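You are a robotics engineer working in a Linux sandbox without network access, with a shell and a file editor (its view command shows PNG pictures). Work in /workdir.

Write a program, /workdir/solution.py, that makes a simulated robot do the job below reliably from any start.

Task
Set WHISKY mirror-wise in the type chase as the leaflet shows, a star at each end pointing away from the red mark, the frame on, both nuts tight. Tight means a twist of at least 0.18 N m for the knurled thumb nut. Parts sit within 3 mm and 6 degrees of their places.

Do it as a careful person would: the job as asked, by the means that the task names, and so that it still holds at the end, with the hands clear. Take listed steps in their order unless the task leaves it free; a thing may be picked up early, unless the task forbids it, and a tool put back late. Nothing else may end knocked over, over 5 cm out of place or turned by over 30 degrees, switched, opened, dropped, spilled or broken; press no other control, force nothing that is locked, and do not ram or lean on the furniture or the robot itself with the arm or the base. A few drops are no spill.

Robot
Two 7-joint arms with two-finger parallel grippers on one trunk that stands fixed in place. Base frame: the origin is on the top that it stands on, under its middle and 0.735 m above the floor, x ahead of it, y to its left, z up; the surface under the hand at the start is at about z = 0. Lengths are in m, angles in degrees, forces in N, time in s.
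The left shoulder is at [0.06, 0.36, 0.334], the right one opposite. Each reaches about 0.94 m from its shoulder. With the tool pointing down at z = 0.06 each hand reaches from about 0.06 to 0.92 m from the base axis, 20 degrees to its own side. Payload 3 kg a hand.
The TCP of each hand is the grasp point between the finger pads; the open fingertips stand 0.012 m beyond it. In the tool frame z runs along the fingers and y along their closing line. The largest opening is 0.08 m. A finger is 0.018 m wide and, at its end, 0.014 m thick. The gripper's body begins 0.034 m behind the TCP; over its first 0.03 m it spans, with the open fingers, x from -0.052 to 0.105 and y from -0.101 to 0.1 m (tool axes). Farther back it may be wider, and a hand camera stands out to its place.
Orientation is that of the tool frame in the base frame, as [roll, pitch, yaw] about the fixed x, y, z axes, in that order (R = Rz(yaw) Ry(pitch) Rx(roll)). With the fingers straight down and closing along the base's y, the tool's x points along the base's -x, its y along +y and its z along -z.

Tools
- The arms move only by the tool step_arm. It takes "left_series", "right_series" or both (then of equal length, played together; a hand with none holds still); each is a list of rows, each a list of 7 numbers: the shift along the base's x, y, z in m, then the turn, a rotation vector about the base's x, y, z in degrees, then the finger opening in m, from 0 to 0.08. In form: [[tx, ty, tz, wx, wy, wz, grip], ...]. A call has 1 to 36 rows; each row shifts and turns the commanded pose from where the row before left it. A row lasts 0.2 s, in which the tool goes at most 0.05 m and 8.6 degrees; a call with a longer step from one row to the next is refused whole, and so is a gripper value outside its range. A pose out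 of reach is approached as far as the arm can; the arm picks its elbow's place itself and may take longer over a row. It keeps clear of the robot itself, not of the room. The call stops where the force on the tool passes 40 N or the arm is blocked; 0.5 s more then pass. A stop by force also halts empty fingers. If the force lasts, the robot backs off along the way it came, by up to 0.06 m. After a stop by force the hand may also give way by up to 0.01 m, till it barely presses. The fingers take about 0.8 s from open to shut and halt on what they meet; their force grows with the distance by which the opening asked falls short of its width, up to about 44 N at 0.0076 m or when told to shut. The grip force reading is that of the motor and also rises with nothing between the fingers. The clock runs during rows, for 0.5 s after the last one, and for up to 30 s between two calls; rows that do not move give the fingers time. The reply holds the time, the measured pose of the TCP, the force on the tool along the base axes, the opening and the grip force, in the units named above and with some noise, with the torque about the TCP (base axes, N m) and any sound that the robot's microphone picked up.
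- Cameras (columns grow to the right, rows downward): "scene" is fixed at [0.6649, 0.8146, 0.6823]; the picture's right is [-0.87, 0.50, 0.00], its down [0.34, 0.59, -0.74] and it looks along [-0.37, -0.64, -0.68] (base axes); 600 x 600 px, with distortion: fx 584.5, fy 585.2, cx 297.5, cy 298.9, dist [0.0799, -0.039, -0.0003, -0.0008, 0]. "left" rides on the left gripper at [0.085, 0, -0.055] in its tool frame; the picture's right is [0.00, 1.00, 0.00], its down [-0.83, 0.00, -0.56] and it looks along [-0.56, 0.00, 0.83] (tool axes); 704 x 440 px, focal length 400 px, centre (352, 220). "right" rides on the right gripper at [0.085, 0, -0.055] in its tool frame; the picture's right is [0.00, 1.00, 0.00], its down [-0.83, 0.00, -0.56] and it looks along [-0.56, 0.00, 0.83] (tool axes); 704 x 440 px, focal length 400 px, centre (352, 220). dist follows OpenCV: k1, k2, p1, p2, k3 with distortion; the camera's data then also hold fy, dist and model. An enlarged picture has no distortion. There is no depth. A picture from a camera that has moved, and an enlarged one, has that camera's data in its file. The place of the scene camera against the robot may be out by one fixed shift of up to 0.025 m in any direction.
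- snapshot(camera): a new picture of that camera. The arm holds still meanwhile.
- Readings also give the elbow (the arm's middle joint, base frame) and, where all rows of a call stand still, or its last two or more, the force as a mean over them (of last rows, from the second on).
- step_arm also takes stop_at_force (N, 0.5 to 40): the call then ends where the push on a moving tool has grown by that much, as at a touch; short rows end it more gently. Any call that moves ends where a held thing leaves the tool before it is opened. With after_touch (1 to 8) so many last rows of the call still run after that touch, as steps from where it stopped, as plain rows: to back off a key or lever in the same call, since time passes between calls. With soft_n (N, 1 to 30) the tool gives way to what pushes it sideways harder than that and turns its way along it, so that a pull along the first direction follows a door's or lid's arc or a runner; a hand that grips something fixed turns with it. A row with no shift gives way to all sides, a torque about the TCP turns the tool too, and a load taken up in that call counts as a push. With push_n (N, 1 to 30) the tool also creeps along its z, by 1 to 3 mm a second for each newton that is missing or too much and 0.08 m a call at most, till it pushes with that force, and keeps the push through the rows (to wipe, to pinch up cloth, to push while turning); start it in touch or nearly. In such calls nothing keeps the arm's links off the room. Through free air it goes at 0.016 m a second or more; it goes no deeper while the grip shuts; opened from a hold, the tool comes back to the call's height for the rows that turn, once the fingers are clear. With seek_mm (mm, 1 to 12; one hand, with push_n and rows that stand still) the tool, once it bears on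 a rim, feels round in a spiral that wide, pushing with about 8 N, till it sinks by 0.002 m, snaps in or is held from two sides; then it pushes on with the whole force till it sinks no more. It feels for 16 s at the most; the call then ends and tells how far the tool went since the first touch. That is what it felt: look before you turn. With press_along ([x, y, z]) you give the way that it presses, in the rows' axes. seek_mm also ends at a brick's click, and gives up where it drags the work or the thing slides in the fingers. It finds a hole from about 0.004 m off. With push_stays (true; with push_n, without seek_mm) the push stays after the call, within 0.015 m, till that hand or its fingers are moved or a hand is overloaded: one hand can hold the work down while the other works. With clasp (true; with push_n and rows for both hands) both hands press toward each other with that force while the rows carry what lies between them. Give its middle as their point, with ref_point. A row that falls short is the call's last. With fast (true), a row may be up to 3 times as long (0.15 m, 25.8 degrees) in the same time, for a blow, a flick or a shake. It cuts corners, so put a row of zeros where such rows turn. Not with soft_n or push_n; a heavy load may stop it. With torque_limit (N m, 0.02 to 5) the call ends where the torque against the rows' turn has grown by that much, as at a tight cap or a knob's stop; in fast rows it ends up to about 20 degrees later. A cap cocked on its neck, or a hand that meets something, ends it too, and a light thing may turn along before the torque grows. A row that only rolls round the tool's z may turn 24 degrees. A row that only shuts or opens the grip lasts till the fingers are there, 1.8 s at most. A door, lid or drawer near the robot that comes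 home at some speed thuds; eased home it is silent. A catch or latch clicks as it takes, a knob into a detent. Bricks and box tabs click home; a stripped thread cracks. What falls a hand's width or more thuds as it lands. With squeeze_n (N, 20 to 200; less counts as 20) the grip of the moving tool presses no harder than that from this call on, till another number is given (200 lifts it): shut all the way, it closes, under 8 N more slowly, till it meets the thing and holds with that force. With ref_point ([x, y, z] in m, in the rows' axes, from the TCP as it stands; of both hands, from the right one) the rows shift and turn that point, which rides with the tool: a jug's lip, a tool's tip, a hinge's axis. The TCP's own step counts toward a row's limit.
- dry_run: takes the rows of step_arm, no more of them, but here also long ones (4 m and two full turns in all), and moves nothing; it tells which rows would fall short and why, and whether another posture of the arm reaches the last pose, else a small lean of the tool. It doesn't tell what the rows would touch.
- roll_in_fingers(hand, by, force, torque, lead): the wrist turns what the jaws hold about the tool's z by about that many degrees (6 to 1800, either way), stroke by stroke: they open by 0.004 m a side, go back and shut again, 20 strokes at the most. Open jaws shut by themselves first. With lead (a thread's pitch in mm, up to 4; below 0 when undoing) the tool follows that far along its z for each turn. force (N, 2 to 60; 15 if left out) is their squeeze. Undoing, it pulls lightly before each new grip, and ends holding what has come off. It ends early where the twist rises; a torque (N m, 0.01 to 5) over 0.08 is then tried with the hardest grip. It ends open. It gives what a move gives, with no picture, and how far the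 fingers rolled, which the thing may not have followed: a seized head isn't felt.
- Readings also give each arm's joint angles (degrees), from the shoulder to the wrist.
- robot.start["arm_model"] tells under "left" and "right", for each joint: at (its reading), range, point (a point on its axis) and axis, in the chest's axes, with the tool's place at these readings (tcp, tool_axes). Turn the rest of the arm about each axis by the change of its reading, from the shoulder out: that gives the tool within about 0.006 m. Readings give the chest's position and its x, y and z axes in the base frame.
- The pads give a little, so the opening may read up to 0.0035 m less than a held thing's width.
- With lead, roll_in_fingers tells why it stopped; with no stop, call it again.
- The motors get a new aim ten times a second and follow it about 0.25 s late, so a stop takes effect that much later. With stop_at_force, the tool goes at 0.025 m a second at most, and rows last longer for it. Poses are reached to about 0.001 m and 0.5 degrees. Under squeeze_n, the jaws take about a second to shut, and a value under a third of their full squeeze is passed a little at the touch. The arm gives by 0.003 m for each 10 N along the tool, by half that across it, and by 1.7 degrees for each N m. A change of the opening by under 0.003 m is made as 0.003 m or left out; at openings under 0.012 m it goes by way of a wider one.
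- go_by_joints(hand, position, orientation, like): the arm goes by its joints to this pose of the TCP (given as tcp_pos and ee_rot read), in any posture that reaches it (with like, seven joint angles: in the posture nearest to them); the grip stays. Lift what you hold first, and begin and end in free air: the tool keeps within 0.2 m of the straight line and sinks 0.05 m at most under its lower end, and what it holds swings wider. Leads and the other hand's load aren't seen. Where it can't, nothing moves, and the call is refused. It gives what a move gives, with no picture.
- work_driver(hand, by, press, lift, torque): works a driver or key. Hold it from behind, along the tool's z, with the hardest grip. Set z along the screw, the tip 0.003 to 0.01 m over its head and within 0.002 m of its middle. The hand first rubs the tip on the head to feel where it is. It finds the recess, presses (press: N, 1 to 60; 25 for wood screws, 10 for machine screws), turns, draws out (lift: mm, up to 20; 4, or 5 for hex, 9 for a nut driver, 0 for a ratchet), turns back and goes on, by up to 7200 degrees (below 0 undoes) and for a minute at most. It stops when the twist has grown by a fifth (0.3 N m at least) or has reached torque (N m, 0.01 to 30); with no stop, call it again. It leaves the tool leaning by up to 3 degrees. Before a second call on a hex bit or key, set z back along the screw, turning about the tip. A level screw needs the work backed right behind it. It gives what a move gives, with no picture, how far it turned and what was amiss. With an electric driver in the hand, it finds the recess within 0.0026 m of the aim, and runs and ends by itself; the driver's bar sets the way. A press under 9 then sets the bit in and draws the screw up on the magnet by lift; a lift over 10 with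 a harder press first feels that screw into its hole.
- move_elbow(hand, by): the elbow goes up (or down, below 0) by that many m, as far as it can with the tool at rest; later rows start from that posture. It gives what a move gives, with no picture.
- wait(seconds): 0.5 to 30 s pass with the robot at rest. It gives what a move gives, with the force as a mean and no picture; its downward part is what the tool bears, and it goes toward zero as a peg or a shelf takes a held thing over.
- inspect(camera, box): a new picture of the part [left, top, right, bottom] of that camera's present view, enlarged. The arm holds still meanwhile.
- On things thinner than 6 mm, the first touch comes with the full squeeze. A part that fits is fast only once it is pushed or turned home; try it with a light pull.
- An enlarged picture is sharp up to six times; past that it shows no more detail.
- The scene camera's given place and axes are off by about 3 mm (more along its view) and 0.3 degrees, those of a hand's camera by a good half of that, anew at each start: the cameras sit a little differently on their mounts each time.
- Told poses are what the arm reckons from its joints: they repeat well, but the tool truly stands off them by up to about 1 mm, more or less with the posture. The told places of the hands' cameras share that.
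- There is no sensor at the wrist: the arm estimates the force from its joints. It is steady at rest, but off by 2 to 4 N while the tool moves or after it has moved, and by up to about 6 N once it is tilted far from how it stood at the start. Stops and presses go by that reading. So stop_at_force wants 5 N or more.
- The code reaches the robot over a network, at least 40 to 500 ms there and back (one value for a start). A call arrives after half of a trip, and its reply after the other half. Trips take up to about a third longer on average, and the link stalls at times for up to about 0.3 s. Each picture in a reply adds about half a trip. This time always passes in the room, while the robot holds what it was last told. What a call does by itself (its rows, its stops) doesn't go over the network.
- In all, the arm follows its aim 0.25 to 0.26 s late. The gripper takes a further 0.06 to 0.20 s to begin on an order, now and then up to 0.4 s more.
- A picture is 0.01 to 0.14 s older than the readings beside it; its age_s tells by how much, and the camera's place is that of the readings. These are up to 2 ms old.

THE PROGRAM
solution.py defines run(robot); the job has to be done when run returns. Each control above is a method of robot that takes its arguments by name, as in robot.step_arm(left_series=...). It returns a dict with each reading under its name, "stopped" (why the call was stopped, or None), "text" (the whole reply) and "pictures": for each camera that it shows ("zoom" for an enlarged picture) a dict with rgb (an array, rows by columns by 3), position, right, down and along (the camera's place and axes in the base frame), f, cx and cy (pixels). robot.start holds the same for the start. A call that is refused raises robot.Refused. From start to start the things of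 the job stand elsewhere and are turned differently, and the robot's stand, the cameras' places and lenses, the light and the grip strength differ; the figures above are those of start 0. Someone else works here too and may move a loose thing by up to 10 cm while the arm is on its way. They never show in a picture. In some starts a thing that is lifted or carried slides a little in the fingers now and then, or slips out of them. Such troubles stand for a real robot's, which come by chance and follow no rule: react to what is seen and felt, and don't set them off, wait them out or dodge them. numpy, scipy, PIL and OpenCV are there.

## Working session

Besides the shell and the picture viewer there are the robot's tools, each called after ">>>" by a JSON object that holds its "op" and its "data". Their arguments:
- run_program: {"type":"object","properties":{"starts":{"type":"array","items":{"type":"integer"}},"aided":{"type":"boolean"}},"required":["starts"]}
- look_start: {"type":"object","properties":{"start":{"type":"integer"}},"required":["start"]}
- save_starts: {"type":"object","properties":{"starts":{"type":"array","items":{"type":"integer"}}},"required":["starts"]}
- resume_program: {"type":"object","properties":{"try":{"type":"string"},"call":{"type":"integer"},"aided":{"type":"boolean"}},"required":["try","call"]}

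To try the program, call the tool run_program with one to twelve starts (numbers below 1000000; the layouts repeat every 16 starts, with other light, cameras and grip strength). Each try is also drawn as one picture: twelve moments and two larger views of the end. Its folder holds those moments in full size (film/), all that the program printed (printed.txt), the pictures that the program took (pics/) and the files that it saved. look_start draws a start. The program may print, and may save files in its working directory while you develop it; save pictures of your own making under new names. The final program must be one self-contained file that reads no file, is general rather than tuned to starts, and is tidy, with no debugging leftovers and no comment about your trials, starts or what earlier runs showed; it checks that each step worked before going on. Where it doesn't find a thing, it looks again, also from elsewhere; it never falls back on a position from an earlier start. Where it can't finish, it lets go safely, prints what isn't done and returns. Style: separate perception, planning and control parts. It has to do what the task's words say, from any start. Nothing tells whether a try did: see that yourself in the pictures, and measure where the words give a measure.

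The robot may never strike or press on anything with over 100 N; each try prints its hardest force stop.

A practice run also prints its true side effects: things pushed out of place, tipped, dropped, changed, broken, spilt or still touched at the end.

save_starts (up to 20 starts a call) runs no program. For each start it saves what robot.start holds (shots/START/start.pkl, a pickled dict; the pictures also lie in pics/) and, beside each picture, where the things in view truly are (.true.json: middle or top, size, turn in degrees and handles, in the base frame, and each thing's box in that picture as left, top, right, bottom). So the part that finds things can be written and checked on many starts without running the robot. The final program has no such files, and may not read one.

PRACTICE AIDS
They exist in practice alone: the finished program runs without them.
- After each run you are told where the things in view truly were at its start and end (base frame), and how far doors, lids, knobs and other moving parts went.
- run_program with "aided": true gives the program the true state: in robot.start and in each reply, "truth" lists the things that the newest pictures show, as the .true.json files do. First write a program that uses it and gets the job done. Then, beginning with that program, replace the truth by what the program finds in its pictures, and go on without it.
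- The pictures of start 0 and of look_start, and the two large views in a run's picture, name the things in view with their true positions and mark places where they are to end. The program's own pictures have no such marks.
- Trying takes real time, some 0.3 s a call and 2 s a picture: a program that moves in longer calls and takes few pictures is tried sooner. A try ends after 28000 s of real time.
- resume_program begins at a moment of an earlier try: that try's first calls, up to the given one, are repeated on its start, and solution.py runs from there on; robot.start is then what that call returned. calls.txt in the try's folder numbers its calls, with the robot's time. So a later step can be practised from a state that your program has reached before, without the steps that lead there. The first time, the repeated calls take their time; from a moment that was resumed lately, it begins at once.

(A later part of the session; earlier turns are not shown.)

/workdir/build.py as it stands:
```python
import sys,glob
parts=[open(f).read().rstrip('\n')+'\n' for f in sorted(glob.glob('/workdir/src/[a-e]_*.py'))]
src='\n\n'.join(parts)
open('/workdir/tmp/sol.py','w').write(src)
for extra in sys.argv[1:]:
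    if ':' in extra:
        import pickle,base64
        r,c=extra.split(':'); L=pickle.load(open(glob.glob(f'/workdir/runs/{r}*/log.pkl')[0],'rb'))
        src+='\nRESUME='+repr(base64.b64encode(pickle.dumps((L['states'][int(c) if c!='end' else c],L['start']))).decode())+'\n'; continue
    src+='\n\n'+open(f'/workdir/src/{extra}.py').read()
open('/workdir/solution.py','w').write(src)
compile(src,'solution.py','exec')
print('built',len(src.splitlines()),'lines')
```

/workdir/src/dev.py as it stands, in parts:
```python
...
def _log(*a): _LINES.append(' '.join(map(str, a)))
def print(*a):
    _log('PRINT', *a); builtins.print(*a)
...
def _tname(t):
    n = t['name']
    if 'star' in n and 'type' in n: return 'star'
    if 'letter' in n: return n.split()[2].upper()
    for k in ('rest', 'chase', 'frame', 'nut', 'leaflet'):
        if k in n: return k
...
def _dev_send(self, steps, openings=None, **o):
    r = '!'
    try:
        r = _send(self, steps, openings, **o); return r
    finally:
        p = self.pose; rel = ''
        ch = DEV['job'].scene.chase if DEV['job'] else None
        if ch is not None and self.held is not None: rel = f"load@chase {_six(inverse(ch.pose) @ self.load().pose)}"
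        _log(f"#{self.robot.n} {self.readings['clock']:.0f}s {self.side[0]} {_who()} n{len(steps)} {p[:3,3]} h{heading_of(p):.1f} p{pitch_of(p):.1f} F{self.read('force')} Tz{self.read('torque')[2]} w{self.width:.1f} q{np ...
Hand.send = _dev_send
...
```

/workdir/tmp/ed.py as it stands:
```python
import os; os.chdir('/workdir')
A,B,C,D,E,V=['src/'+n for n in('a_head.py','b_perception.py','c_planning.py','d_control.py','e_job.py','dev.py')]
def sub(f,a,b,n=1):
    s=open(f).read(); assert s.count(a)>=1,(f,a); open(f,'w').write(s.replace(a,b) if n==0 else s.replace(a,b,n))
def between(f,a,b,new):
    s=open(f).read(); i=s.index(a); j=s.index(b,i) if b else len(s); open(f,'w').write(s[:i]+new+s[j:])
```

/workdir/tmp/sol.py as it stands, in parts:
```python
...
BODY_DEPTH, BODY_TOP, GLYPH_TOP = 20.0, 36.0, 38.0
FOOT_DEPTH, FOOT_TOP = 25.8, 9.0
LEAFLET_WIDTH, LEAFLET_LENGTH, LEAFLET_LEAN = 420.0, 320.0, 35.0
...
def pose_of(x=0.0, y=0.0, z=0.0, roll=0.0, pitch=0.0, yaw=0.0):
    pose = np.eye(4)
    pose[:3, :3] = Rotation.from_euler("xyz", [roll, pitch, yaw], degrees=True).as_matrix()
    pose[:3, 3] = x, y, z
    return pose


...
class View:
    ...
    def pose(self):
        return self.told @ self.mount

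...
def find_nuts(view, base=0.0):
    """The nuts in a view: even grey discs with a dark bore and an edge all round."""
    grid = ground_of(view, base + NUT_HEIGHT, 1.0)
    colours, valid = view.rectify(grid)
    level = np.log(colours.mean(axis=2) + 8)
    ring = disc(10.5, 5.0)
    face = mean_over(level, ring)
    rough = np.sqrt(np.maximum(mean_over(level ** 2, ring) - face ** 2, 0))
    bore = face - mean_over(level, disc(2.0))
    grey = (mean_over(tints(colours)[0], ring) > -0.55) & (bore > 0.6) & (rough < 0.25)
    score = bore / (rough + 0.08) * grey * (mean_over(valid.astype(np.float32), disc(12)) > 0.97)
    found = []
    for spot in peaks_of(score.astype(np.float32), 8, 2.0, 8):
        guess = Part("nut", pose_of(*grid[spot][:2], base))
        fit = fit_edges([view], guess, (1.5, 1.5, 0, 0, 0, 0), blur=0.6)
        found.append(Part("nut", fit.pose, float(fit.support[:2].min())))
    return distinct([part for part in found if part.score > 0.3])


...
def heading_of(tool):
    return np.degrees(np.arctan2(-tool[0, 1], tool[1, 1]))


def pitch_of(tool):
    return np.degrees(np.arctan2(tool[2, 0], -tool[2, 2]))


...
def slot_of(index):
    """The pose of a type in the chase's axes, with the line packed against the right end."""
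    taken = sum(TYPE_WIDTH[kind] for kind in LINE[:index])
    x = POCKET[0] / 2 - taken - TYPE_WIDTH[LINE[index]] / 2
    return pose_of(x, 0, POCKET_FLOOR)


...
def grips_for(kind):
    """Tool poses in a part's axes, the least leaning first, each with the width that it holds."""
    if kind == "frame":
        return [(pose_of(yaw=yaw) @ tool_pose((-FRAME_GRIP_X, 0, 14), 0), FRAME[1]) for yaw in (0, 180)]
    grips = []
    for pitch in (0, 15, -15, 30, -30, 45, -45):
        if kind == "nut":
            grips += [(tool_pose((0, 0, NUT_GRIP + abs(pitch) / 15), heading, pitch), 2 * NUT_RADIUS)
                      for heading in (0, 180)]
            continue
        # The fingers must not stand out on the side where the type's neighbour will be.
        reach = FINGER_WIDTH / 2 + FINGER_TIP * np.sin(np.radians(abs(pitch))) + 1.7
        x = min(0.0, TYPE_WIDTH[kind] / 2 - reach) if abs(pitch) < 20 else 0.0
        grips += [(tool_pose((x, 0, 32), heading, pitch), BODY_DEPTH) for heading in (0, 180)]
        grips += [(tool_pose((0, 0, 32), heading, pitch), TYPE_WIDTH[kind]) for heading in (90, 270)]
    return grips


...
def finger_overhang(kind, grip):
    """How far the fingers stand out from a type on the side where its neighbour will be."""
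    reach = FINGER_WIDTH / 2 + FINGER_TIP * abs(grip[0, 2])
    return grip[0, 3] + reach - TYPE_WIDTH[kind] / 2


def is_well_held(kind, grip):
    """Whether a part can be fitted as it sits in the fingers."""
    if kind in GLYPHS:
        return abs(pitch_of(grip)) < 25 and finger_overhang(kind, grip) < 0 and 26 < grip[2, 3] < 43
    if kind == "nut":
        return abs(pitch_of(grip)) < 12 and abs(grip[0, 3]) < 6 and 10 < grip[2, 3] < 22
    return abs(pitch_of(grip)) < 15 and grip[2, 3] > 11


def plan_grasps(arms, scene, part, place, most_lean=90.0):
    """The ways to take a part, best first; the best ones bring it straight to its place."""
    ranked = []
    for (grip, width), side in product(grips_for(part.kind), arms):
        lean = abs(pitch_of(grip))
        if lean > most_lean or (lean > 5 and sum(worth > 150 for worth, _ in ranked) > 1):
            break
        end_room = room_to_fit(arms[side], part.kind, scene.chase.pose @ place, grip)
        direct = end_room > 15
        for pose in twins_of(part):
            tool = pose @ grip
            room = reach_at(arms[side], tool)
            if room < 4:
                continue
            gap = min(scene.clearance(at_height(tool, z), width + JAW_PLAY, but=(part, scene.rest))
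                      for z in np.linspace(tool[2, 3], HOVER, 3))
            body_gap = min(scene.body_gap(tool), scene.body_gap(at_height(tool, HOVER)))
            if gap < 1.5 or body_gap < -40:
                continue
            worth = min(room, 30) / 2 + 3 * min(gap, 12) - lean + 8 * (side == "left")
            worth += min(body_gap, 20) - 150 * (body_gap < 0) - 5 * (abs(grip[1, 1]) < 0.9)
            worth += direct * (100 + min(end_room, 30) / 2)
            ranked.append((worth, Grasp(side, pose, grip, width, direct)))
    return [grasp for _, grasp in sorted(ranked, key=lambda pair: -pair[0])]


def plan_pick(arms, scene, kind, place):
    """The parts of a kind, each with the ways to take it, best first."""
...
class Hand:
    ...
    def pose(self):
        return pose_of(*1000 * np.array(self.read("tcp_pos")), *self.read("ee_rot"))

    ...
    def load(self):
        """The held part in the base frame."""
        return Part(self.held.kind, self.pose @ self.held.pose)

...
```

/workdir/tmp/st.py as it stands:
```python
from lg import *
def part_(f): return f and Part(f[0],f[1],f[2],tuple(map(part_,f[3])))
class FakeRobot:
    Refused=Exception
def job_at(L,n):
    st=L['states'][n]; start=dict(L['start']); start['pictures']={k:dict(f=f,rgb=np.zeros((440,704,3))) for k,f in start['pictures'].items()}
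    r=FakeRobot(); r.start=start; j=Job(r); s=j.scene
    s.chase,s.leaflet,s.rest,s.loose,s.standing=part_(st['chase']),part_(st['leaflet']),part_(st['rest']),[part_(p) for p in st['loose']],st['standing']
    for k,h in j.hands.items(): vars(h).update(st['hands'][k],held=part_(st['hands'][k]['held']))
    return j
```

View /workdir/start0/pics/000_scene.png

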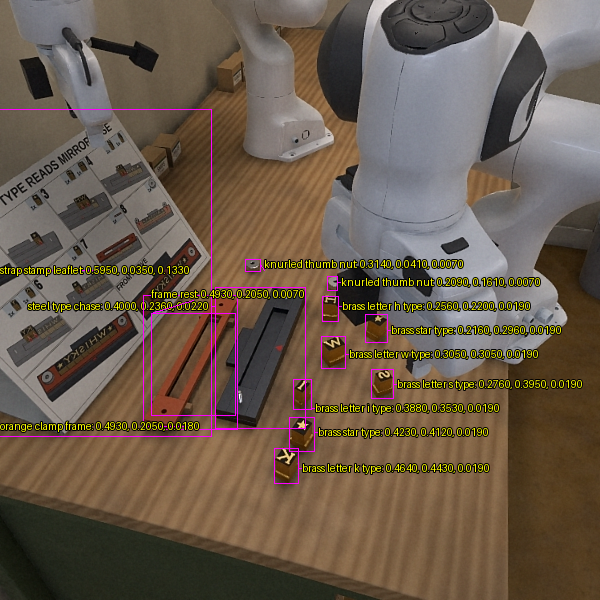

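```bash
cd /workdir && for s in 2 3 4 5; do echo "== $s"; grep -n -B2 "PRINT" runs/027_start$s/log.txt | sed -e 's/<do<run//; s/ q\[[^]]*\]//; s/  */ /g' | cut -c1-230 | head -24; done; cat runs/027_start4/calls.txt | sed -n 222,232p | cut -c1-250; ls runs/027_start4
```

```text
== 2
494-#433 view 63 look<take<take_any f400
495- fit107 nut measure_loose<take<take_any move [ 1.04 1.12 0. -0. -0. -0. ] support [0.76 0.49 0.76 0.29 0.47 0. ] truth -0.7 0.3 0.0 yaw -13.0 tilt 0
496:PRINT Setback: the nut is not where it was.
--
664-#588 1054s l feel_to<face_nut<tighten_nut n3 [466.6 312.7 47.2] h-135.1 p0.1 F[2.0, 2.7, 0.4] Tz-0.08 w33.6 
665-#589 1056s l lift<tighten_nut<attempt n6 [466.3 312.4 100.4] h-135.1 p0.1 F[0.5, 3.9, 1.0] Tz-0.17 w33.6 
666:PRINT Done: the line is set, the frame is on and both nuts are tight.
== 3
45-#49 76s r shut<take<take_any n2 [322.5 325.5 32.2] h4.6 p-0.1 F[0.7, -0.8, 1.3] Tz-0.07 w19.7 
46-#50 78s r lift<take<take_any n7 [322.7 324.9 99.9] h4.6 p-0.1 F[-0.7, 0.1, -0.2] Tz-0.15 w0.0 !
47:PRINT Setback: the star slipped out of the fingers.
--
87-#94 view 16 look<aim<set_type f400
88- fit11 star measure_load<aim<set_type move [-0.49 0.07 0.49 -0. -1.31 0. ] support [0.79 0.74 0.81 0.72 0.67 0.41] truth -0.1 1.8 0.1 yaw 0.1 tilt 1
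89:PRINT Setback: the star has slid in the fingers.
--
355-#328 568s l shut<take<take_any n2 [525.5 556. 31.6] h90.7 p0.1 F[-1.5, -1.0, 1.1] Tz0.24 w19.7 
356-#329 570s l lift<take<take_any n7 [526.4 556.4 91.1] h90.7 p0.0 F[-1.5, -2.4, 0.4] Tz0.02 w0.0 !
357:PRINT Setback: the star slipped out of the fingers.
--
729-#661 1298s l feel_to<face_nut<tighten_nut n3 [492.9 400.2 47.5] h-129.8 p0.1 F[0.6, -1.9, -0.5] Tz0.18 w34.3 
730-#662 1300s l lift<tighten_nut<attempt n6 [493.2 399.5 100.2] h-129.8 p0.1 F[-0.2, -1.2, -0.4] Tz0.04 w34.3 
731:PRINT Done: the line is set, the frame is on and both nuts are tight.
== 4
243-#228 360s r follow<go_by<travel n7 [223.1 293.1 100.4] h163.2 p-29.9 F[-1.9, -0.1, -0.8] Tz0.14 w19.8 load@chase [ 126.01 -145.77 68.4 -0.1 0.35 -148.65] 
244-#230 365s r follow<go_by<travel n16 [331.3 301.5 100.1] h67.4 p-30.1 F[-0.2, -1.0, -0.5] Tz0.13 w0.0 !
245:PRINT Setback: the Y slipped out of the fingers.
--
273- seen nut 0.86 [225.33 168.86 0. -0. 0. -0. ] truth -0.7 0.1 0.0 yaw 8.0 tilt 0
274- seen nut 0.34 [ 51.05 276.01 -0. 0. -0. 0. ] truth -122.1 164.8 -0.0 yaw 8.0 tilt 0
275:PRINT Setback: no Y was found that a hand can take.
--
302- seen nut 0.87 [225.22 168.69 0. -0. 0. -0. ] truth -0.8 0.0 0.0 yaw 8.0 tilt 0
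303- seen nut 0.30 [ 50.58 275.69 -0. -0. -0. 0. ] truth -122.7 164.6 -0.0 yaw 8.0 tilt 0
304:PRINT Setback: no Y was found that a hand can take.
--
331- seen nut 0.86 [225.11 168.9 0. -0. 0. -0. ] truth -0.9 0.2 0.0 yaw 8.0 tilt 0
332- seen nut 0.34 [ 51.86 276.32 -0. 0. 0. 0. ] truth -121.3 164.7 -0.0 yaw 8.0 tilt 0
333:PRINT Setback: no Y was found that a hand can take.
--
360- seen nut 0.88 [225.15 168.89 0. -0. 0. -0. ] truth -0.8 0.2 0.0 yaw 8.0 tilt 0
361- seen nut 0.33 [ 51.65 276.27 -0. 0. 0. -0. ] truth -121.5 164.8 -0.0 yaw 8.0 tilt 0
362:PRINT Setback: no Y was found that a hand can take.
--
389- seen nut 0.86 [225.65 169.18 0. -0. -0. -0. ] truth -0.3 0.3 0.0 yaw 8.0 tilt 0
390- seen nut 0.33 [ 51.97 275.97 -0. 0. 0. -0. ] truth -121.3 164.4 -0.0 yaw 8.0 tilt 0
391:PRINT Setback: no Y was found that a hand can take.
392:PRINT Stopped: too many setbacks. Not done: type 7 (Y), type 8 (star), the frame, putting on the right nut, tightening the right nut, putting on the left nut, tightening the left nut.
== 5
231-#214 view 38 look<aim<set_type f400
232- fit53 Y measure_load<aim<set_type move [-1.57 -0.4 0.77 -0. -0.75 0. ] support [0.7 0.82 0.73 0.78 0.72 0.43] truth -0.6 -1.3 1.5 yaw -0.5 tilt 0
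233:PRINT Setback: the Y has slid in the fingers.
--
288- fit63 chase measure_chase<let_go<set_type move [-0.33 0.04 0.84 -0. -0. -0.07] support [0.49 0.77 0.69 0.68 0.55 0.79] truth -1.7 -0.6 0.8 yaw 0.3 tilt 0
289- fit64 Y measure_member<let_go<set_type move [1.04 0.26 0. 0. 0. 0.03] support [0.28 0.71 0.27 0.64 0.26 0.33] truth -0.4 -0.8 0.8 yaw 0.3 tilt 0
290:PRINT Setback: no star was found that a hand can take.
--
308- seen nut 0.79 [356.1 27.3 -0. 0. -0. 0. ] truth -0.7 1.1 -0.0 yaw 9.0 tilt 0
309-#308 464s l follow<go_by<travel n17 [330. 681.9 449.9] h50.3 p0.1 F[0.8, -1.2, -1.1] Tz0.03 w79.9 
310:PRINT Setback: no star was found that a hand can take.
--
328- seen nut 0.80 [374.81 81.69 -0. 0. -0. 0. ] truth 0.6 -0.3 -0.0 yaw -13.0 tilt 0
329-#345 492s l follow<go_by<travel n17 [329.5 681.3 449.4] h50.1 p0.3 F[1.1, -1.1, -0.3] Tz-0.15 w79.9 
330:PRINT Setback: no star was found that a hand can take.
--
348- seen nut 0.81 [374.43 81.47 -0. 0. -0. 0. ] truth 0.7 0.1 -0.0 yaw -13.0 tilt 0
349-#382 521s l follow<go_by<travel n17 [330.2 680.9 450. ] h49.7 p-0.3 F[0.8, 0.7, -0.7] Tz-0.02 w79.9 
350:PRINT Setback: no star was found that a hand can take.
--
759-#746 1254s l feel_to<face_nut<tighten_nut n3 [455.6 324.8 47.6] h-129.6 p-0.2 F[0.0, 0.1, 0.6] Tz-0.12 w33.6 
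760-#747 1255s l lift<tighten_nut<attempt n6 [455.2 325.3 99.6] h-129.6 p-0.2 F[-0.7, -1.1, -1.1] Tz-0.18 w33.6 
761:PRINT Done: the line is set, the frame is on and both nuts are tight.
222 350.4 s step_arm
223 352.9 s step_arm
224 354.3 s step_arm
225 356.3 s step_arm
226 356.7 s dry_run
227 357.6 s move_elbow
228 359.6 s step_arm
229 361.0 s move_elbow
230 365.1 s step_arm
231 365.2 s dry_run
232 370.2 s step_arm
calls.txt
film
film.png
log.pkl
log.txt
pics
printed.txt
solution.py
```

```bash
cd /workdir && PYTHONPATH=tmp python3 - <<'EOF'
from ed import *
sub(C,"""        lean = abs(pitch_of(grip))
        if lean > most_lean or (lean > 5 and sum(worth > 150 for worth, _ in ranked) > 1):
            break
""","""        lean = abs(pitch_of(grip))
        if lean > most_lean:
            break
""")
sub(C,"np.sin(np.radians(abs(pitch))) + 1.7","np.sin(np.radians(abs(pitch))) + 2.5")
sub(C,"finger_overhang(kind, grip) < 0 and","finger_overhang(kind, grip) < 1 and")
sub(B,"if part.score > 0.3])","if part.score > 0.5])")
sub(A,"FOOT_DEPTH, FOOT_TOP = 25.8, 9.0","FOOT_DEPTH, FOOT_TOP = 25.8, 9.0")
sub(V,"""        _log(f"#{self.robot.n} {self.readings['clock']:.0f}s""","""        if r == '!' and 'truth' in self.robot.start:
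            t0 = self.robot.r.wait(seconds=1.0); self.robot.n += 1
            rep = self.robot.snapshot(camera='scene'); _log('DROPTRUTH', [(_tname(t), np.round(np.array(t['centre'])*1e3).astype(int).tolist(), t['tilt']) for t in rep['truth'] if t['tilt'] > 3 or np.hypot(t['centre'][0]*1e3-p[0,3], t['centre'][1]*1e3-p[1,3]) < 120])
        _log(f"#{self.robot.n} {self.readings['clock']:.0f}s""")
EOF
python3 build.py dev && cd tmp && python3 - <<'EOF'
from st import *
import time
L=load('027_start5'); j=job_at(L,271)
for k,pl in(('star',slot_of(7)),('nut',pose_of(113,0,30))):
    t=time.time(); g=list(plan_pick(j.arms,j.scene,k,pl)); print(time.time()-t,len(g),[(x.side,round(heading_of(x.pose@x.grip)),round(pitch_of(x.grip)),x.direct) for p,x in g[:8]])
EOF
```

```text
built 1751 lines
0.2467360496520996 11 [('right', -150, 0, True), ('right', 30, 0, True), ('right', 120, 0, False), ('right', 120, -15, False), ('left', 30, 30, False), ('left', -150, -30, False), ('right', 120, -30, False), ('left', 30, 45, False)]
3.7726733684539795 362 [('left', -90, 0, True), ('left', -60, 0, True), ('left', -120, 0, True), ('right', 90, 0, True), ('right', 120, 0, True), ('right', 60, 0, True), ('left', -30, 0, True), ('left', 150, 0, True)]
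```

>>> {"op": "run_program", "data": {"starts": [6,7,8,9,10,11,12,13], "aided": true}}

```text
start 6: the program ran to its end; ended at 1154 s after 572 calls; force stops 0; side effects: none; picture: runs/029_start6/film.png
truly, at the start (base frame, m): steel type chase middle [0.457, 0.282, 0.022], turned -138.0 degrees; brass star type middle [0.305, 0.339, 0.019], turned 31.0 degrees; brass letter y type middle [0.3, 0.264, 0.019], turned 141.0 degrees; brass letter k type middle [0.625, 0.471, 0.019], turned 145.0 degrees; brass letter s type middle [0.359, 0.316, 0.019], turned -166.0 degrees; brass letter i type middle [0.367, 0.428, 0.019], turned -67.0 degrees; brass letter h type middle [0.296, 0.183, 0.019], turned 139.0 degrees; brass letter w type middle [0.289, 0.405, 0.019], turned 75.0 degrees; brass star type middle [0.429, 0.517, 0.019], turned 117.0 degrees; orange clamp frame middle [0.592, 0.281, 0.018], turned -135.0 degrees; knurled thumb nut middle [0.451, 0.148, 0.007], turned 136.0 degrees; knurled thumb nut middle [0.332, 0.081, 0.007], turned 119.0 degrees; strap stamp leaflet middle [0.637, 0.097, 0.133], turned -133.0 degrees; frame rest middle [0.592, 0.281, 0.007], turned -135.0 degrees; small carton of snaps middle [0.432, -0.289, 0.029], turned -138.0 degrees
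truly, at the end (base frame, m): steel type chase middle [0.455, 0.283, 0.022], turned -138.0 degrees; brass star type middle [0.391, 0.241, 0.029], turned -138.0 degrees; brass letter y type middle [0.487, 0.326, 0.029], turned -138.0 degrees; brass letter k type middle [0.471, 0.312, 0.029], turned -138.0 degrees; brass letter s type middle [0.457, 0.299, 0.029], turned 42.0 degrees; brass letter i type middle [0.445, 0.289, 0.029], turned 42.0 degrees; brass letter h type middle [0.431, 0.276, 0.029], turned -138.0 degrees; brass letter w type middle [0.411, 0.258, 0.029], turned -138.0 degrees; brass star type middle [0.504, 0.341, 0.029], turned -138.0 degrees; orange clamp frame middle [0.448, 0.29, 0.026], turned -138.0 degrees; knurled thumb nut middle [0.363, 0.216, 0.037], turned -72.0 degrees; knurled thumb nut middle [0.532, 0.366, 0.037], turned -80.0 degrees
Setback: the nut is not where it was.
Stopped: a nut does not come tight. Not done: tightening the left nut.

start 7: the program ran to its end; ended at 273 s after 203 calls; force stops 0; side effects: none; picture: runs/029_start7/film.png
truly, at the start (base frame, m): steel type chase middle [0.484, 0.301, 0.022], turned -133.0 degrees; brass star type middle [0.307, 0.194, 0.019], turned -88.0 degrees; brass letter y type middle [0.199, 0.315, 0.019], turned 43.0 degrees; brass letter k type middle [0.468, 0.549, 0.019], turned 112.0 degrees; brass letter s type middle [0.342, 0.351, 0.019], turned 10.0 degrees; brass letter i type middle [0.41, 0.4, 0.019], turned 67.0 degrees; brass letter h type middle [0.228, 0.211, 0.019], turned -133.0 degrees; brass letter w type middle [0.371, 0.437, 0.019], turned -61.0 degrees; brass star type middle [0.434, 0.444, 0.019], turned 98.0 degrees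; orange clamp frame middle [0.573, 0.246, 0.018], turned -139.0 degrees; knurled thumb nut middle [0.44, 0.046, 0.007], turned 154.0 degrees; knurled thumb nut middle [0.372, 0.118, 0.007], turned -29.0 degrees; strap stamp leaflet middle [0.671, 0.076, 0.133], turned -132.0 degrees; frame rest middle [0.573, 0.246, 0.007], turned -139.0 degrees; small carton of rivets middle [0.543, -0.178, 0.025], turned -131.0 degrees; small carton of burrs middle [0.488, -0.234, 0.033], turned -136.0 degrees
truly, at the end (base frame, m): steel type chase middle [0.484, 0.301, 0.022], turned -133.0 degrees; brass star type middle [0.424, 0.254, 0.03], turned -133.0 degrees; brass letter y type middle [0.199, 0.315, 0.019], turned 43.0 degrees; brass letter k type middle [0.468, 0.549, 0.019], turned 112.0 degrees; brass letter s type middle [0.342, 0.351, 0.019], turned 10.0 degrees; brass letter i type middle [0.41, 0.4, 0.019], turned 67.0 degrees; brass letter h type middle [0.171, 0.279, 0.019], turned -137.0 degrees; brass letter w type middle [0.442, 0.273, 0.03], turned -133.0 degrees; brass star type middle [0.434, 0.444, 0.019], turned 98.0 degrees; orange clamp frame middle [0.573, 0.246, 0.018], turned -139.0 degrees; knurled thumb nut middle [0.44, 0.046, 0.007], turned 154.0 degrees; knurled thumb nut middle [0.372, 0.118, 0.007], turned -29.0 degrees
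Setback: the H is not where it was.
Setback: no H was found that a hand can take.
Setback: no H was found that a hand can take.
Setback: no H was found that a hand can take.
Setback: no H was found that a hand can take.
Setback: no H was found that a hand can take.
Stopped: too many setbacks. Not done: type 3 (H), type 4 (I), type 5 (S), type 6 (K), type 7 (Y), type 8 (star), the frame, putting on the right nut, tightening the right nut, putting on the left nut, tightening the left nut.

start 8: the program ran to its end; ended at 613 s after 447 calls; force stops 0; side effects: none; picture: runs/029_start8/film.png
truly, at the start (base frame, m): steel type chase middle [0.331, 0.161, 0.022], turned -136.0 degrees; brass star type middle [0.216, 0.228, 0.019], turned -102.0 degrees; brass letter y type middle [0.12, 0.136, 0.019], turned 54.0 degrees; brass letter k type middle [0.364, 0.319, 0.019], turned -28.0 degrees; brass letter s type middle [0.255, 0.194, 0.019], turned 136.0 degrees; brass letter i type middle [0.405, 0.366, 0.019], turned -121.0 degrees; brass letter h type middle [0.148, -0.072, 0.019], turned -121.0 degrees; brass letter w type middle [0.3, 0.261, 0.019], turned -54.0 degrees; brass star type middle [0.21, 0.402, 0.019], turned 40.0 degrees; orange clamp frame middle [0.471, 0.103, 0.018], turned -132.0 degrees; knurled thumb nut middle [0.293, -0.03, 0.007], turned -1.0 degrees; knurled thumb nut middle [0.206, -0.101, 0.007], turned -68.0 degrees; strap stamp leaflet middle [0.601, -0.005, 0.133], turned -135.0 degrees; frame rest middle [0.471, 0.103, 0.007], turned -132.0 degrees
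truly, at the end (base frame, m): steel type chase middle [0.331, 0.161, 0.022], turned -136.0 degrees; brass star type middle [0.269, 0.117, 0.03], turned -136.0 degrees; brass letter y type middle [0.12, 0.136, 0.019], turned 54.0 degrees; brass letter k type middle [0.364, 0.319, 0.019], turned -28.0 degrees; brass letter s type middle [0.255, 0.194, 0.019], turned 136.0 degrees; brass letter i type middle [0.325, 0.17, 0.03], turned 44.0 degrees; brass letter h type middle [0.308, 0.154, 0.03], turned 43.0 degrees; brass letter w type middle [0.288, 0.134, 0.03], turned -136.0 degrees; brass star type middle [0.21, 0.402, 0.019], turned 40.0 degrees; orange clamp frame middle [0.471, 0.103, 0.018], turned -132.0 degrees; knurled thumb nut middle [0.293, -0.03, 0.007], turned -1.0 degrees; knurled thumb nut middle [0.206, -0.101, 0.007], turned -68.0 degrees
Setback: the I does not sit in its place.
Setback: no I was found that a hand can take.
Setback: no I was found that a hand can take.
Setback: no I was found that a hand can take.
Setback: no I was found that a hand can take.
Setback: no I was found that a hand can take.
Stopped: too many setbacks. Not done: type 4 (I), type 5 (S), type 6 (K), type 7 (Y), type 8 (star), the frame, putting on the right nut, tightening the right nut, putting on the left nut, tightening the left nut.

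start 9: the program ran to its end; ended at 67 s after 78 calls; force stops 0; side effects: stamp star0 is still touched; picture: runs/029_start9/film.png
truly, at the start (base frame, m): steel type chase middle [0.359, 0.189, 0.022], turned -135.0 degrees; brass letter k type middle [0.4, 0.407, 0.019], turned 68.0 degrees; brass letter s type middle [0.252, 0.318, 0.019], turned 73.0 degrees; brass letter i type middle [0.311, 0.395, 0.019], turned -12.0 degrees; brass letter h type middle [0.222, 0.051, 0.019], turned -43.0 degrees; brass letter w type middle [0.282, 0.274, 0.019], turned -25.0 degrees; brass star type middle [0.303, 0.474, 0.019], turned 79.0 degrees; orange clamp frame middle [0.481, 0.171, 0.018], turned -132.0 degrees; knurled thumb nut middle [0.356, 0.064, 0.007], turned -146.0 degrees; knurled thumb nut middle [0.322, -0.053, 0.007], turned 108.0 degrees; strap stamp leaflet middle [0.601, 0.035, 0.133], turned -140.0 degrees; frame rest middle [0.481, 0.171, 0.007], turned -132.0 degrees
truly, at the end (base frame, m): steel type chase middle [0.359, 0.189, 0.022], turned -135.0 degrees; brass star type middle [0.36, -0.22, 0.467], turned -65.0 degrees; brass letter y type middle [0.159, 0.226, 0.019], turned 9.0 degrees; brass letter k type middle [0.4, 0.407, 0.019], turned 68.0 degrees; brass letter s type middle [0.252, 0.318, 0.019], turned 73.0 degrees; brass letter i type middle [0.311, 0.395, 0.019], turned -12.0 degrees; brass letter h type middle [0.222, 0.051, 0.019], turned -43.0 degrees; brass letter w type middle [0.282, 0.274, 0.019], turned -25.0 degrees; brass star type middle [0.303, 0.474, 0.019], turned 79.0 degrees; orange clamp frame middle [0.481, 0.171, 0.018], turned -132.0 degrees; knurled thumb nut middle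 [0.356, 0.064, 0.007], turned -146.0 degrees; knurled thumb nut middle [0.322, -0.053, 0.007], turned 108.0 degrees
Setback: the right hand has no free way.
Setback: the right hand has no free way.
Setback: the right hand has no free way.
Setback: the right hand has no free way.
Setback: the right hand has no free way.
Setback: the right hand has no free way.
Stopped: too many setbacks. Not done: type 1 (star), type 2 (W), type 3 (H), type 4 (I), type 5 (S), type 6 (K), type 7 (Y), type 8 (star), the frame, putting on the right nut, tightening the right nut, putting on the left nut, tightening the left nut.

start 10: the program ran to its end; ended at 822 s after 391 calls; force stops 0; side effects: none; picture: runs/029_start10/film.png
truly, at the start (base frame, m): steel type chase middle [0.414, 0.23, 0.022], turned -133.0 degrees; brass star type middle [0.279, 0.381, 0.019], turned -140.0 degrees; brass letter y type middle [0.273, 0.22, 0.019], turned 42.0 degrees; brass letter k type middle [0.516, 0.378, 0.019], turned -84.0 degrees; brass letter s type middle [0.251, 0.273, 0.019], turned 135.0 degrees; brass letter i type middle [0.353, 0.348, 0.019], turned -125.0 degrees; brass letter h type middle [0.248, 0.071, 0.019], turned -85.0 degrees; brass letter w type middle [0.332, 0.279, 0.019], turned -154.0 degrees; brass star type middle [0.352, 0.405, 0.019], turned 32.0 degrees; orange clamp frame middle [0.502, 0.18, 0.018], turned -135.0 degrees; knurled thumb nut middle [0.357, 0.058, 0.007], turned 154.0 degrees; knurled thumb nut middle [0.311, -0.018, 0.007], turned 163.0 degrees; strap stamp leaflet middle [0.617, 0.038, 0.133], turned -128.0 degrees; frame rest middle [0.502, 0.18, 0.007], turned -135.0 degrees
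truly, at the end (base frame, m): steel type chase middle [0.413, 0.231, 0.022], turned -134.0 degrees; brass star type middle [0.353, 0.184, 0.029], turned -133.0 degrees; brass letter y type middle [0.442, 0.276, 0.03], turned -134.0 degrees; brass letter k type middle [0.427, 0.261, 0.03], turned -134.0 degrees; brass letter s type middle [0.414, 0.247, 0.03], turned -134.0 degrees; brass letter i type middle [0.403, 0.236, 0.03], turned 46.0 degrees; brass letter h type middle [0.39, 0.222, 0.03], turned -133.0 degrees; brass letter w type middle [0.372, 0.202, 0.029], turned -133.0 degrees; brass star type middle [0.457, 0.293, 0.03], turned -134.0 degrees; orange clamp frame middle [0.405, 0.238, 0.027], turned 47.0 degrees; knurled thumb nut middle [0.327, 0.156, 0.037], turned -9.0 degrees; knurled thumb nut middle [0.311, -0.018, 0.007], turned 163.0 degrees
Stopped: a nut does not come tight. Not done: tightening the right nut, putting on the left nut, tightening the left nut.

start 11: the program ran to its end; ended at 1213 s after 624 calls; force stops 0; side effects: none; picture: runs/029_start11/film.png
truly, at the start (base frame, m): steel type chase middle [0.386, 0.199, 0.022], turned -135.0 degrees; brass star type middle [0.212, 0.212, 0.019], turned 27.0 degrees; brass letter y type middle [0.237, 0.339, 0.019], turned -138.0 degrees; brass letter k type middle [0.395, 0.479, 0.019], turned 102.0 degrees; brass letter s type middle [0.298, 0.284, 0.019], turned 126.0 degrees; brass letter i type middle [0.373, 0.358, 0.019], turned 106.0 degrees; brass letter h type middle [0.21, 0.29, 0.019], turned -29.0 degrees; brass letter w type middle [0.271, 0.378, 0.019], turned -38.0 degrees; brass star type middle [0.338, 0.422, 0.019], turned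 -171.0 degrees; orange clamp frame middle [0.525, 0.185, 0.018], turned -123.0 degrees; knurled thumb nut middle [0.326, -0.035, 0.007], turned -147.0 degrees; knurled thumb nut middle [0.238, 0.1, 0.007], turned -72.0 degrees; strap stamp leaflet middle [0.608, 0.034, 0.133], turned -135.0 degrees; frame rest middle [0.525, 0.185, 0.007], turned -123.0 degrees; small carton of rivets middle [0.472, -0.249, 0.025], turned -131.0 degrees; small carton of burrs middle [0.417, -0.304, 0.033], turned -136.0 degrees
truly, at the end (base frame, m): steel type chase middle [0.386, 0.198, 0.022], turned -134.0 degrees; brass star type middle [0.326, 0.151, 0.029], turned -134.0 degrees; brass letter y type middle [0.415, 0.243, 0.029], turned -134.0 degrees; brass letter k type middle [0.401, 0.228, 0.029], turned -135.0 degrees; brass letter s type middle [0.387, 0.214, 0.029], turned -134.0 degrees; brass letter i type middle [0.376, 0.203, 0.029], turned -134.0 degrees; brass letter h type middle [0.363, 0.189, 0.029], turned 46.0 degrees; brass letter w type middle [0.344, 0.17, 0.029], turned -134.0 degrees; brass star type middle [0.43, 0.259, 0.029], turned -134.0 degrees; orange clamp frame middle [0.379, 0.205, 0.026], turned -134.0 degrees; knurled thumb nut middle [0.457, 0.286, 0.037], turned 58.0 degrees; knurled thumb nut middle [0.3, 0.124, 0.037], turned 122.0 degrees
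Setback: the star is not where it was.
Setback: the H is not where it was.
Setback: the nut slipped out of the fingers.
Stopped: a nut does not come tight. Not done: tightening the left nut.

start 12: the program ran to its end; ended at 916 s after 544 calls; force stops 0; side effects: none; picture: runs/029_start12/film.png
truly, at the start (base frame, m): steel type chase middle [0.381, 0.245, 0.022], turned -135.0 degrees; brass star type middle [0.272, 0.289, 0.019], turned 27.0 degrees; brass letter y type middle [0.258, 0.237, 0.019], turned -40.0 degrees; brass letter k type middle [0.539, 0.387, 0.019], turned 114.0 degrees; brass letter s type middle [0.235, 0.323, 0.019], turned -32.0 degrees; brass letter i type middle [0.361, 0.372, 0.019], turned -102.0 degrees; brass letter h type middle [0.256, 0.119, 0.019], turned 30.0 degrees; brass letter w type middle [0.343, 0.318, 0.019], turned -159.0 degrees; brass star type middle [0.351, 0.479, 0.019], turned -105.0 degrees; orange clamp frame middle [0.56, 0.26, 0.018], turned -121.0 degrees; knurled thumb nut middle [0.344, 0.027, 0.007], turned 150.0 degrees; knurled thumb nut middle [0.174, 0.116, 0.007], turned 176.0 degrees; strap stamp leaflet middle [0.639, 0.074, 0.133], turned -132.0 degrees; frame rest middle [0.56, 0.26, 0.007], turned -121.0 degrees; small carton of rivets middle [0.472, -0.249, 0.025], turned -131.0 degrees
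truly, at the end (base frame, m): steel type chase middle [0.38, 0.246, 0.022], turned -134.0 degrees; brass star type middle [0.32, 0.2, 0.029], turned -134.0 degrees; brass letter y type middle [0.409, 0.292, 0.03], turned -134.0 degrees; brass letter k type middle [0.395, 0.277, 0.03], turned -134.0 degrees; brass letter s type middle [0.381, 0.263, 0.03], turned 46.0 degrees; brass letter i type middle [0.37, 0.252, 0.03], turned 46.0 degrees; brass letter h type middle [0.357, 0.238, 0.03], turned -134.0 degrees; brass letter w type middle [0.338, 0.218, 0.029], turned -134.0 degrees; brass star type middle [0.424, 0.307, 0.03], turned -134.0 degrees; orange clamp frame middle [0.372, 0.253, 0.027], turned 46.0 degrees; knurled thumb nut middle [0.18, 0.059, 0.007], turned 164.0 degrees; knurled thumb nut middle [0.293, 0.173, 0.037], turned 31.0 degrees
Setback: the nut does not go over the stud.
Setback: the nut is not where it was.
Setback: the nut is not where it was.
Setback: the nut is not where it was.
Setback: the nut is not where it was.
Setback: the nut is not where it was.
Stopped: too many setbacks. Not done: putting on the left nut, tightening the left nut.

start 13: the program ran to its end; ended at 1165 s after 586 calls; force stops 0; side effects: none; picture: runs/029_start13/film.png
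truly, at the start (base frame, m): steel type chase middle [0.359, 0.189, 0.022], turned -135.0 degrees; brass star type middle [0.204, 0.189, 0.019], turned -110.0 degrees; brass letter y type middle [0.186, 0.095, 0.019], turned 88.0 degrees; brass letter k type middle [0.423, 0.413, 0.019], turned -112.0 degrees; brass letter s type middle [0.318, 0.27, 0.019], turned 31.0 degrees; brass letter i type middle [0.235, 0.266, 0.019], turned 47.0 degrees; brass letter h type middle [0.078, 0.161, 0.019], turned -179.0 degrees; brass letter w type middle [0.347, 0.388, 0.019], turned 0.0 degrees; brass star type middle [0.404, 0.35, 0.019], turned -116.0 degrees; orange clamp frame middle [0.492, 0.17, 0.018], turned -133.0 degrees; knurled thumb nut middle [0.339, 0.023, 0.007], turned 137.0 degrees; knurled thumb nut middle [0.229, -0.015, 0.007], turned 102.0 degrees; strap stamp leaflet middle [0.621, 0.004, 0.133], turned -136.0 degrees; frame rest middle [0.492, 0.17, 0.007], turned -133.0 degrees; small carton of rivets middle [0.437, -0.284, 0.025], turned -131.0 degrees
truly, at the end (base frame, m): steel type chase middle [0.359, 0.189, 0.022], turned -135.0 degrees; brass star type middle [0.298, 0.143, 0.029], turned -135.0 degrees; brass letter y type middle [0.388, 0.234, 0.029], turned -135.0 degrees; brass letter k type middle [0.374, 0.219, 0.029], turned -135.0 degrees; brass letter s type middle [0.36, 0.205, 0.029], turned -135.0 degrees; brass letter i type middle [0.349, 0.194, 0.029], turned 45.0 degrees; brass letter h type middle [0.335, 0.18, 0.029], turned 45.0 degrees; brass letter w type middle [0.316, 0.162, 0.029], turned -135.0 degrees; brass star type middle [0.404, 0.25, 0.029], turned -135.0 degrees; orange clamp frame middle [0.351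, 0.196, 0.026], turned 45.0 degrees; knurled thumb nut middle [0.271, 0.116, 0.037], turned -85.0 degrees; knurled thumb nut middle [0.431, 0.277, 0.037], turned 88.0 degrees
Setback: the K is not where it was.
Stopped: a nut does not come tight. Not done: tightening the left nut.
```

```bash
cd /workdir; for s in 6 10 13; do echo "== $s"; grep -v " view " runs/029_start$s/log.txt | grep -B22 "PRINT Stopped" | grep -v regrip | sed -e 's/<do<run//; s/<tighten_nut//; s/<attempt//; s/ q\[[^]]*\]//; s/  */ /g' | cut -c1-170 ; done
```

```text
== 6
#550 1082s l twist n17 [531.9 366. 46.5] h1.3 p0.1 F[-1.3, 0.4, -0.2] Tz-0.03 w25.8 
#552 1090s l twist n17 [532.2 366.1 46.6] h1.3 p0.0 F[-0.9, 0.0, -0.1] Tz-0.09 w25.8 
#554 1098s l twist n17 [532.2 366.1 46.6] h0.8 p0.3 F[-1.7, 0.0, 1.1] Tz0.14 w25.8 
#556 1107s l twist n17 [532.2 366. 46.6] h1.5 p0.0 F[0.9, -0.2, 0.3] Tz0.11 w25.8 
#558 1115s l twist n17 [531.7 366.1 46.5] h1.2 p-0.1 F[-2.4, 0.1, 1.2] Tz0.06 w25.8 
#560 1124s l twist n17 [532. 366.2 46.9] h1.1 p0.2 F[0.1, -0.5, -1.1] Tz0.05 w25.8 
#562 1132s l twist n17 [532.2 366.1 46.9] h1.3 p0.0 F[-0.2, -0.1, -0.5] Tz-0.01 w25.8 
#564 1141s l twist n17 [532.1 365.9 46.9] h1.0 p0.2 F[-1.7, -0.3, 0.2] Tz0.23 w25.8 
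#565 1142s l open<face_nut n1 [532.1 365.9 46.8] h0.9 p0.2 F[-1.5, -0.4, 0.2] Tz0.15 w33.8 
#566 1145s l follow<face_nut n9 [532.1 365.9 46.7] h41.9 p-0.1 F[-1.6, -1.4, 1.2] Tz0.05 w33.8 
 fit134 chase measure_chase<face_nut move [ 0.18 0.08 -0.18 0. 0. -0.04] support [0.69 0.9 0.78 0.54 0.85 0.91] truth 0.5 0.2 -0.2 yaw -0.3 tilt 0
 fit135 nut measure_member<face_nut move [-0.29 0.03 -0.04 0.03 0.39 0. ] support [0.81 0.85 0.87 0.52 0.52 0. ] truth -0.1 -0.0 1.1 yaw 1.7 tilt 0
#568 1146s l feel_to<face_nut n3 [532.2 366. 46.8] h41.9 p-0.1 F[-1.6, -1.4, 1.1] Tz0.04 w33.8 
#569 1148s l lift n6 [531.4 366.5 100.3] h41.9 p-0.1 F[-1.9, 0.4, -0.3] Tz0.03 w33.8 
PRINT Stopped: a nut does not come tight. Not done: tightening the left nut.
== 10
#370 748s l twist n17 [328. 156. 47.1] h-173.2 p0.1 F[-2.8, 0.5, 2.3] Tz0.38 w25.9 
#372 757s l twist n17 [328.3 156.1 47.1] h-172.9 p0.2 F[-1.9, 1.4, 1.8] Tz0.22 w25.9 
#374 765s l twist n17 [328.1 156.5 47.2] h-173.1 p-0.2 F[-1.3, 1.7, 1.5] Tz0.34 w25.9 
#376 774s l twist n17 [328.2 156.5 47.1] h-173.2 p-0.1 F[-0.9, 1.7, 2.6] Tz0.29 w25.5 
#378 782s l twist n17 [328.2 156.6 46.9] h-172.9 p0.0 F[-2.4, -0.3, 0.1] Tz0.4 w25.5 
#380 791s l twist n17 [327.8 156.5 46.9] h-173.2 p0.2 F[-1.1, 1.4, -0.1] Tz0.42 w25.5 
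#382 800s l twist n17 [328. 156.3 46.9] h-173.4 p-0.0 F[-1.3, 1.3, 0.7] Tz0.21 w25.5 
#384 808s l twist n17 [327.8 156.3 46.9] h-173.1 p0.1 F[-0.4, 0.9, 0.4] Tz0.19 w25.5 
#385 809s l open<face_nut n1 [327.7 156.3 46.8] h-173.2 p0.1 F[-1.1, 0.9, 0.4] Tz0.07 w33.6 
#386 811s l follow<face_nut n9 [328. 156.5 46.7] h-133.2 p-0.1 F[-0.9, 2.0, 1.1] Tz0.0 w33.6 
 fit100 chase measure_chase<face_nut move [ 0.16 -0.35 -0.5 0. -0. -0.09] support [0.84 0.94 0.82 0.57 0.9 0.97] truth -0.0 0.1 -0.5 yaw 0.5 tilt 0
 fit101 nut measure_member<face_nut move [ 0.19 -0.01 0.02 0.03 -0. -0. ] support [0.83 0.82 0.86 0.53 0.55 0. ] truth 0.2 0.6 0.3 yaw -4.5 tilt 0
#388 813s l feel_to<face_nut n3 [327.9 156.5 46.7] h-133.3 p-0.1 F[-0.8, 2.0, 1.1] Tz0.0 w33.6 
#389 816s l lift n6 [327.4 156.5 99.9] h-133.3 p-0.1 F[-1.5, 1.1, -0.5] Tz0.05 w33.6 
PRINT Stopped: a nut does not come tight. Not done: tightening the right nut, putting on the left nut, tightening the left nut.
== 13
#564 1094s l twist n17 [430.5 277. 47.5] h-175.1 p-0.3 F[1.4, 0.6, -2.9] Tz0.16 w26.0 
#566 1101s l twist n17 [430.5 277.1 47.3] h-175.0 p-0.1 F[0.2, 2.0, -0.7] Tz-0.21 w26.0 
#568 1111s l twist n17 [430.5 277.1 47.2] h-174.9 p0.0 F[2.3, -0.5, -0.4] Tz0.05 w26.0 
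#570 1118s l twist n17 [430.5 277. 47. ] h-175.3 p-0.2 F[3.3, -0.5, 0.1] Tz-0.01 w26.0 
#572 1127s l twist n17 [430.4 277.1 47.4] h-174.8 p-0.2 F[2.8, 0.4, -1.5] Tz-0.03 w26.0 
#574 1134s l twist n17 [430.2 277.1 47.1] h-175.0 p0.0 F[2.8, -1.3, -2.8] Tz-0.13 w26.0 
#576 1142s l twist n17 [430.3 277.1 47.4] h-175.1 p-0.3 F[0.8, 0.1, -1.6] Tz-0.07 w26.0 
#578 1149s l twist n17 [430.5 277.1 47.5] h-174.9 p-0.4 F[-1.2, 1.3, -1.5] Tz0.06 w26.0 
#579 1151s l open<face_nut n1 [430.5 277.1 47.4] h-174.9 p-0.4 F[0.4, -0.7, -2.0] Tz-0.11 w34.1 
#580 1154s l follow<face_nut n9 [430.6 276.5 47.2] h-135.0 p0.2 F[2.6, -1.8, -1.4] Tz-0.03 w34.1 
 fit135 chase measure_chase<face_nut move [ 0.23 -0.1 0.2 -0. -0. 0.02] support [0.92 0.92 0.91 0.59 0.97 0.97] truth 0.2 -0.2 0.2 yaw 0.2 tilt 0
 fit136 nut measure_member<face_nut move [ 0.18 0.01 -0. -0.2 -0.23 0. ] support [0.86 0.84 0.89 0.54 0.6 0. ] truth -0.1 0.6 1.3 yaw -12.8 tilt 0
#582 1155s l feel_to<face_nut n3 [430.4 277.3 47.1] h-135.0 p0.2 F[2.1, -2.7, -1.7] Tz0.0 w34.1 
#583 1157s l lift n6 [430.5 277.3 99.2] h-135.0 p0.2 F[1.0, -0.6, -2.7] Tz-0.21 w34.1 
PRINT Stopped: a nut does not come tight. Not done: tightening the left nut.
```

```bash
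cd /workdir && for f in runs/027_start[235] runs/029_start{6,10,11,13}; do echo "== $f"; grep "twist<tighten_nut.* n17 " $f/log.txt | awk '{for(i=1;i<=NF;i++){if($i ~ /^Tz/) t=$i; if($i ~ /^h-?[0-9]/) h=$i}; s=($0 ~ /torque|twist stop|grown/)?"*":""; printf "%s %s %s%s | ", $1,h,t,s} END{print ""}'; done; grep -m3 "twist<tighten_nut.* n17 .*torque" runs/027_start2/log.txt | cut -c1-400
```

```text
== runs/027_start2
#414 h-175.0 Tz-0.09 | #416 h-175.0 Tz-0.04 | #418 h-174.5 Tz0.03 | #420 h-125.8 Tz0.05* | #422 h-175.1 Tz0.0 | #424 h-128.4 Tz0.01* | #582 h-143.5 Tz-0.12* | #584 h-142.8 Tz-0.1* | 
== runs/027_start3
#519 h34.6 Tz-0.15* | #521 h61.7 Tz-0.03* | #655 h-110.5 Tz0.27* | #657 h-110.2 Tz0.16* | 
== runs/027_start5
#598 h-109.3 Tz-0.08* | #600 h-168.8 Tz0.07 | #602 h-143.3 Tz-0.01* | #732 h-169.7 Tz0.17 | #734 h-97.2 Tz-0.07* | #736 h-169.3 Tz0.13 | #738 h-169.8 Tz0.19 | #740 h-169.7 Tz0.13 | #742 h-97.2 Tz0.07* | 
== runs/029_start6
#406 h-177.5 Tz0.17 | #408 h-178.0 Tz0.18 | #410 h-178.3 Tz0.18 | #412 h-178.2 Tz0.15 | #414 h-150.7 Tz0.05* | #416 h-152.5 Tz0.0* | #550 h1.3 Tz-0.03 | #552 h1.3 Tz-0.09 | #554 h0.8 Tz0.14 | #556 h1.5 Tz0.11 | #558 h1.2 Tz0.06 | #560 h1.1 Tz0.05 | #562 h1.3 Tz-0.01 | #564 h1.0 Tz0.23 | 
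== runs/029_start10
#370 h-173.2 Tz0.38 | #372 h-172.9 Tz0.22 | #374 h-173.1 Tz0.34 | #376 h-173.2 Tz0.29 | #378 h-172.9 Tz0.4 | #380 h-173.2 Tz0.42 | #382 h-173.4 Tz0.21 | #384 h-173.1 Tz0.19 | 
== runs/029_start11
#429 h5.6 Tz0.16 | #431 h71.4 Tz0.21* | #433 h5.4 Tz0.08 | #435 h74.8 Tz-0.04* | #602 h-173.5 Tz0.43 | #604 h-174.1 Tz0.26 | #606 h-174.0 Tz0.32 | #608 h-174.2 Tz0.4 | #610 h-173.9 Tz0.44 | #612 h-173.9 Tz0.37 | #614 h-174.0 Tz0.25 | #616 h-174.3 Tz0.42 | 
== runs/029_start13
#413 h-126.6 Tz-0.13* | #415 h-174.9 Tz0.08 | #417 h-175.3 Tz-0.21 | #419 h-174.8 Tz-0.04 | #421 h-174.8 Tz-0.16 | #423 h-163.0 Tz-0.11* | #564 h-175.1 Tz0.16 | #566 h-175.0 Tz-0.21 | #568 h-174.9 Tz0.05 | #570 h-175.3 Tz-0.01 | #572 h-174.8 Tz-0.03 | #574 h-175.0 Tz-0.13 | #576 h-175.1 Tz-0.07 | #578 h-174.9 Tz0.06 | 
#420 738s l twist<tighten_nut<attempt n17 [306.5 151.6  46.5] h-125.8 p-0.1 F[-2.7, 1.4, 3.8] Tz0.05 w25.5 q[1, 12, 26, 164, -48, 7, -51]  stopped in row 8 (left hand): the torque grew by the amount asked; the commanded pose is now the measured one
#424 751s l twist<tighten_nut<attempt n17 [306.4 152.2  46.1] h-128.4 p0.0 F[-0.9, 2.8, 4.7] Tz0.01 w25.5 q[2, 12, 26, 164, -48, 7, -54]  stopped in row 8 (left hand): the torque grew by the amount asked; the commanded pose is now the measured one
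#582 1045s l twist<tighten_nut<attempt n17 [466.6 312.7  46.4] h-143.5 p0.1 F[0.8, 3.6, 1.5] Tz-0.12 w25.5 q[-118, -26, 135, 148, 56, 22, -177]  stopped in row 11 (left hand): the torque grew by the amount asked; the commanded pose is now the measured one
```

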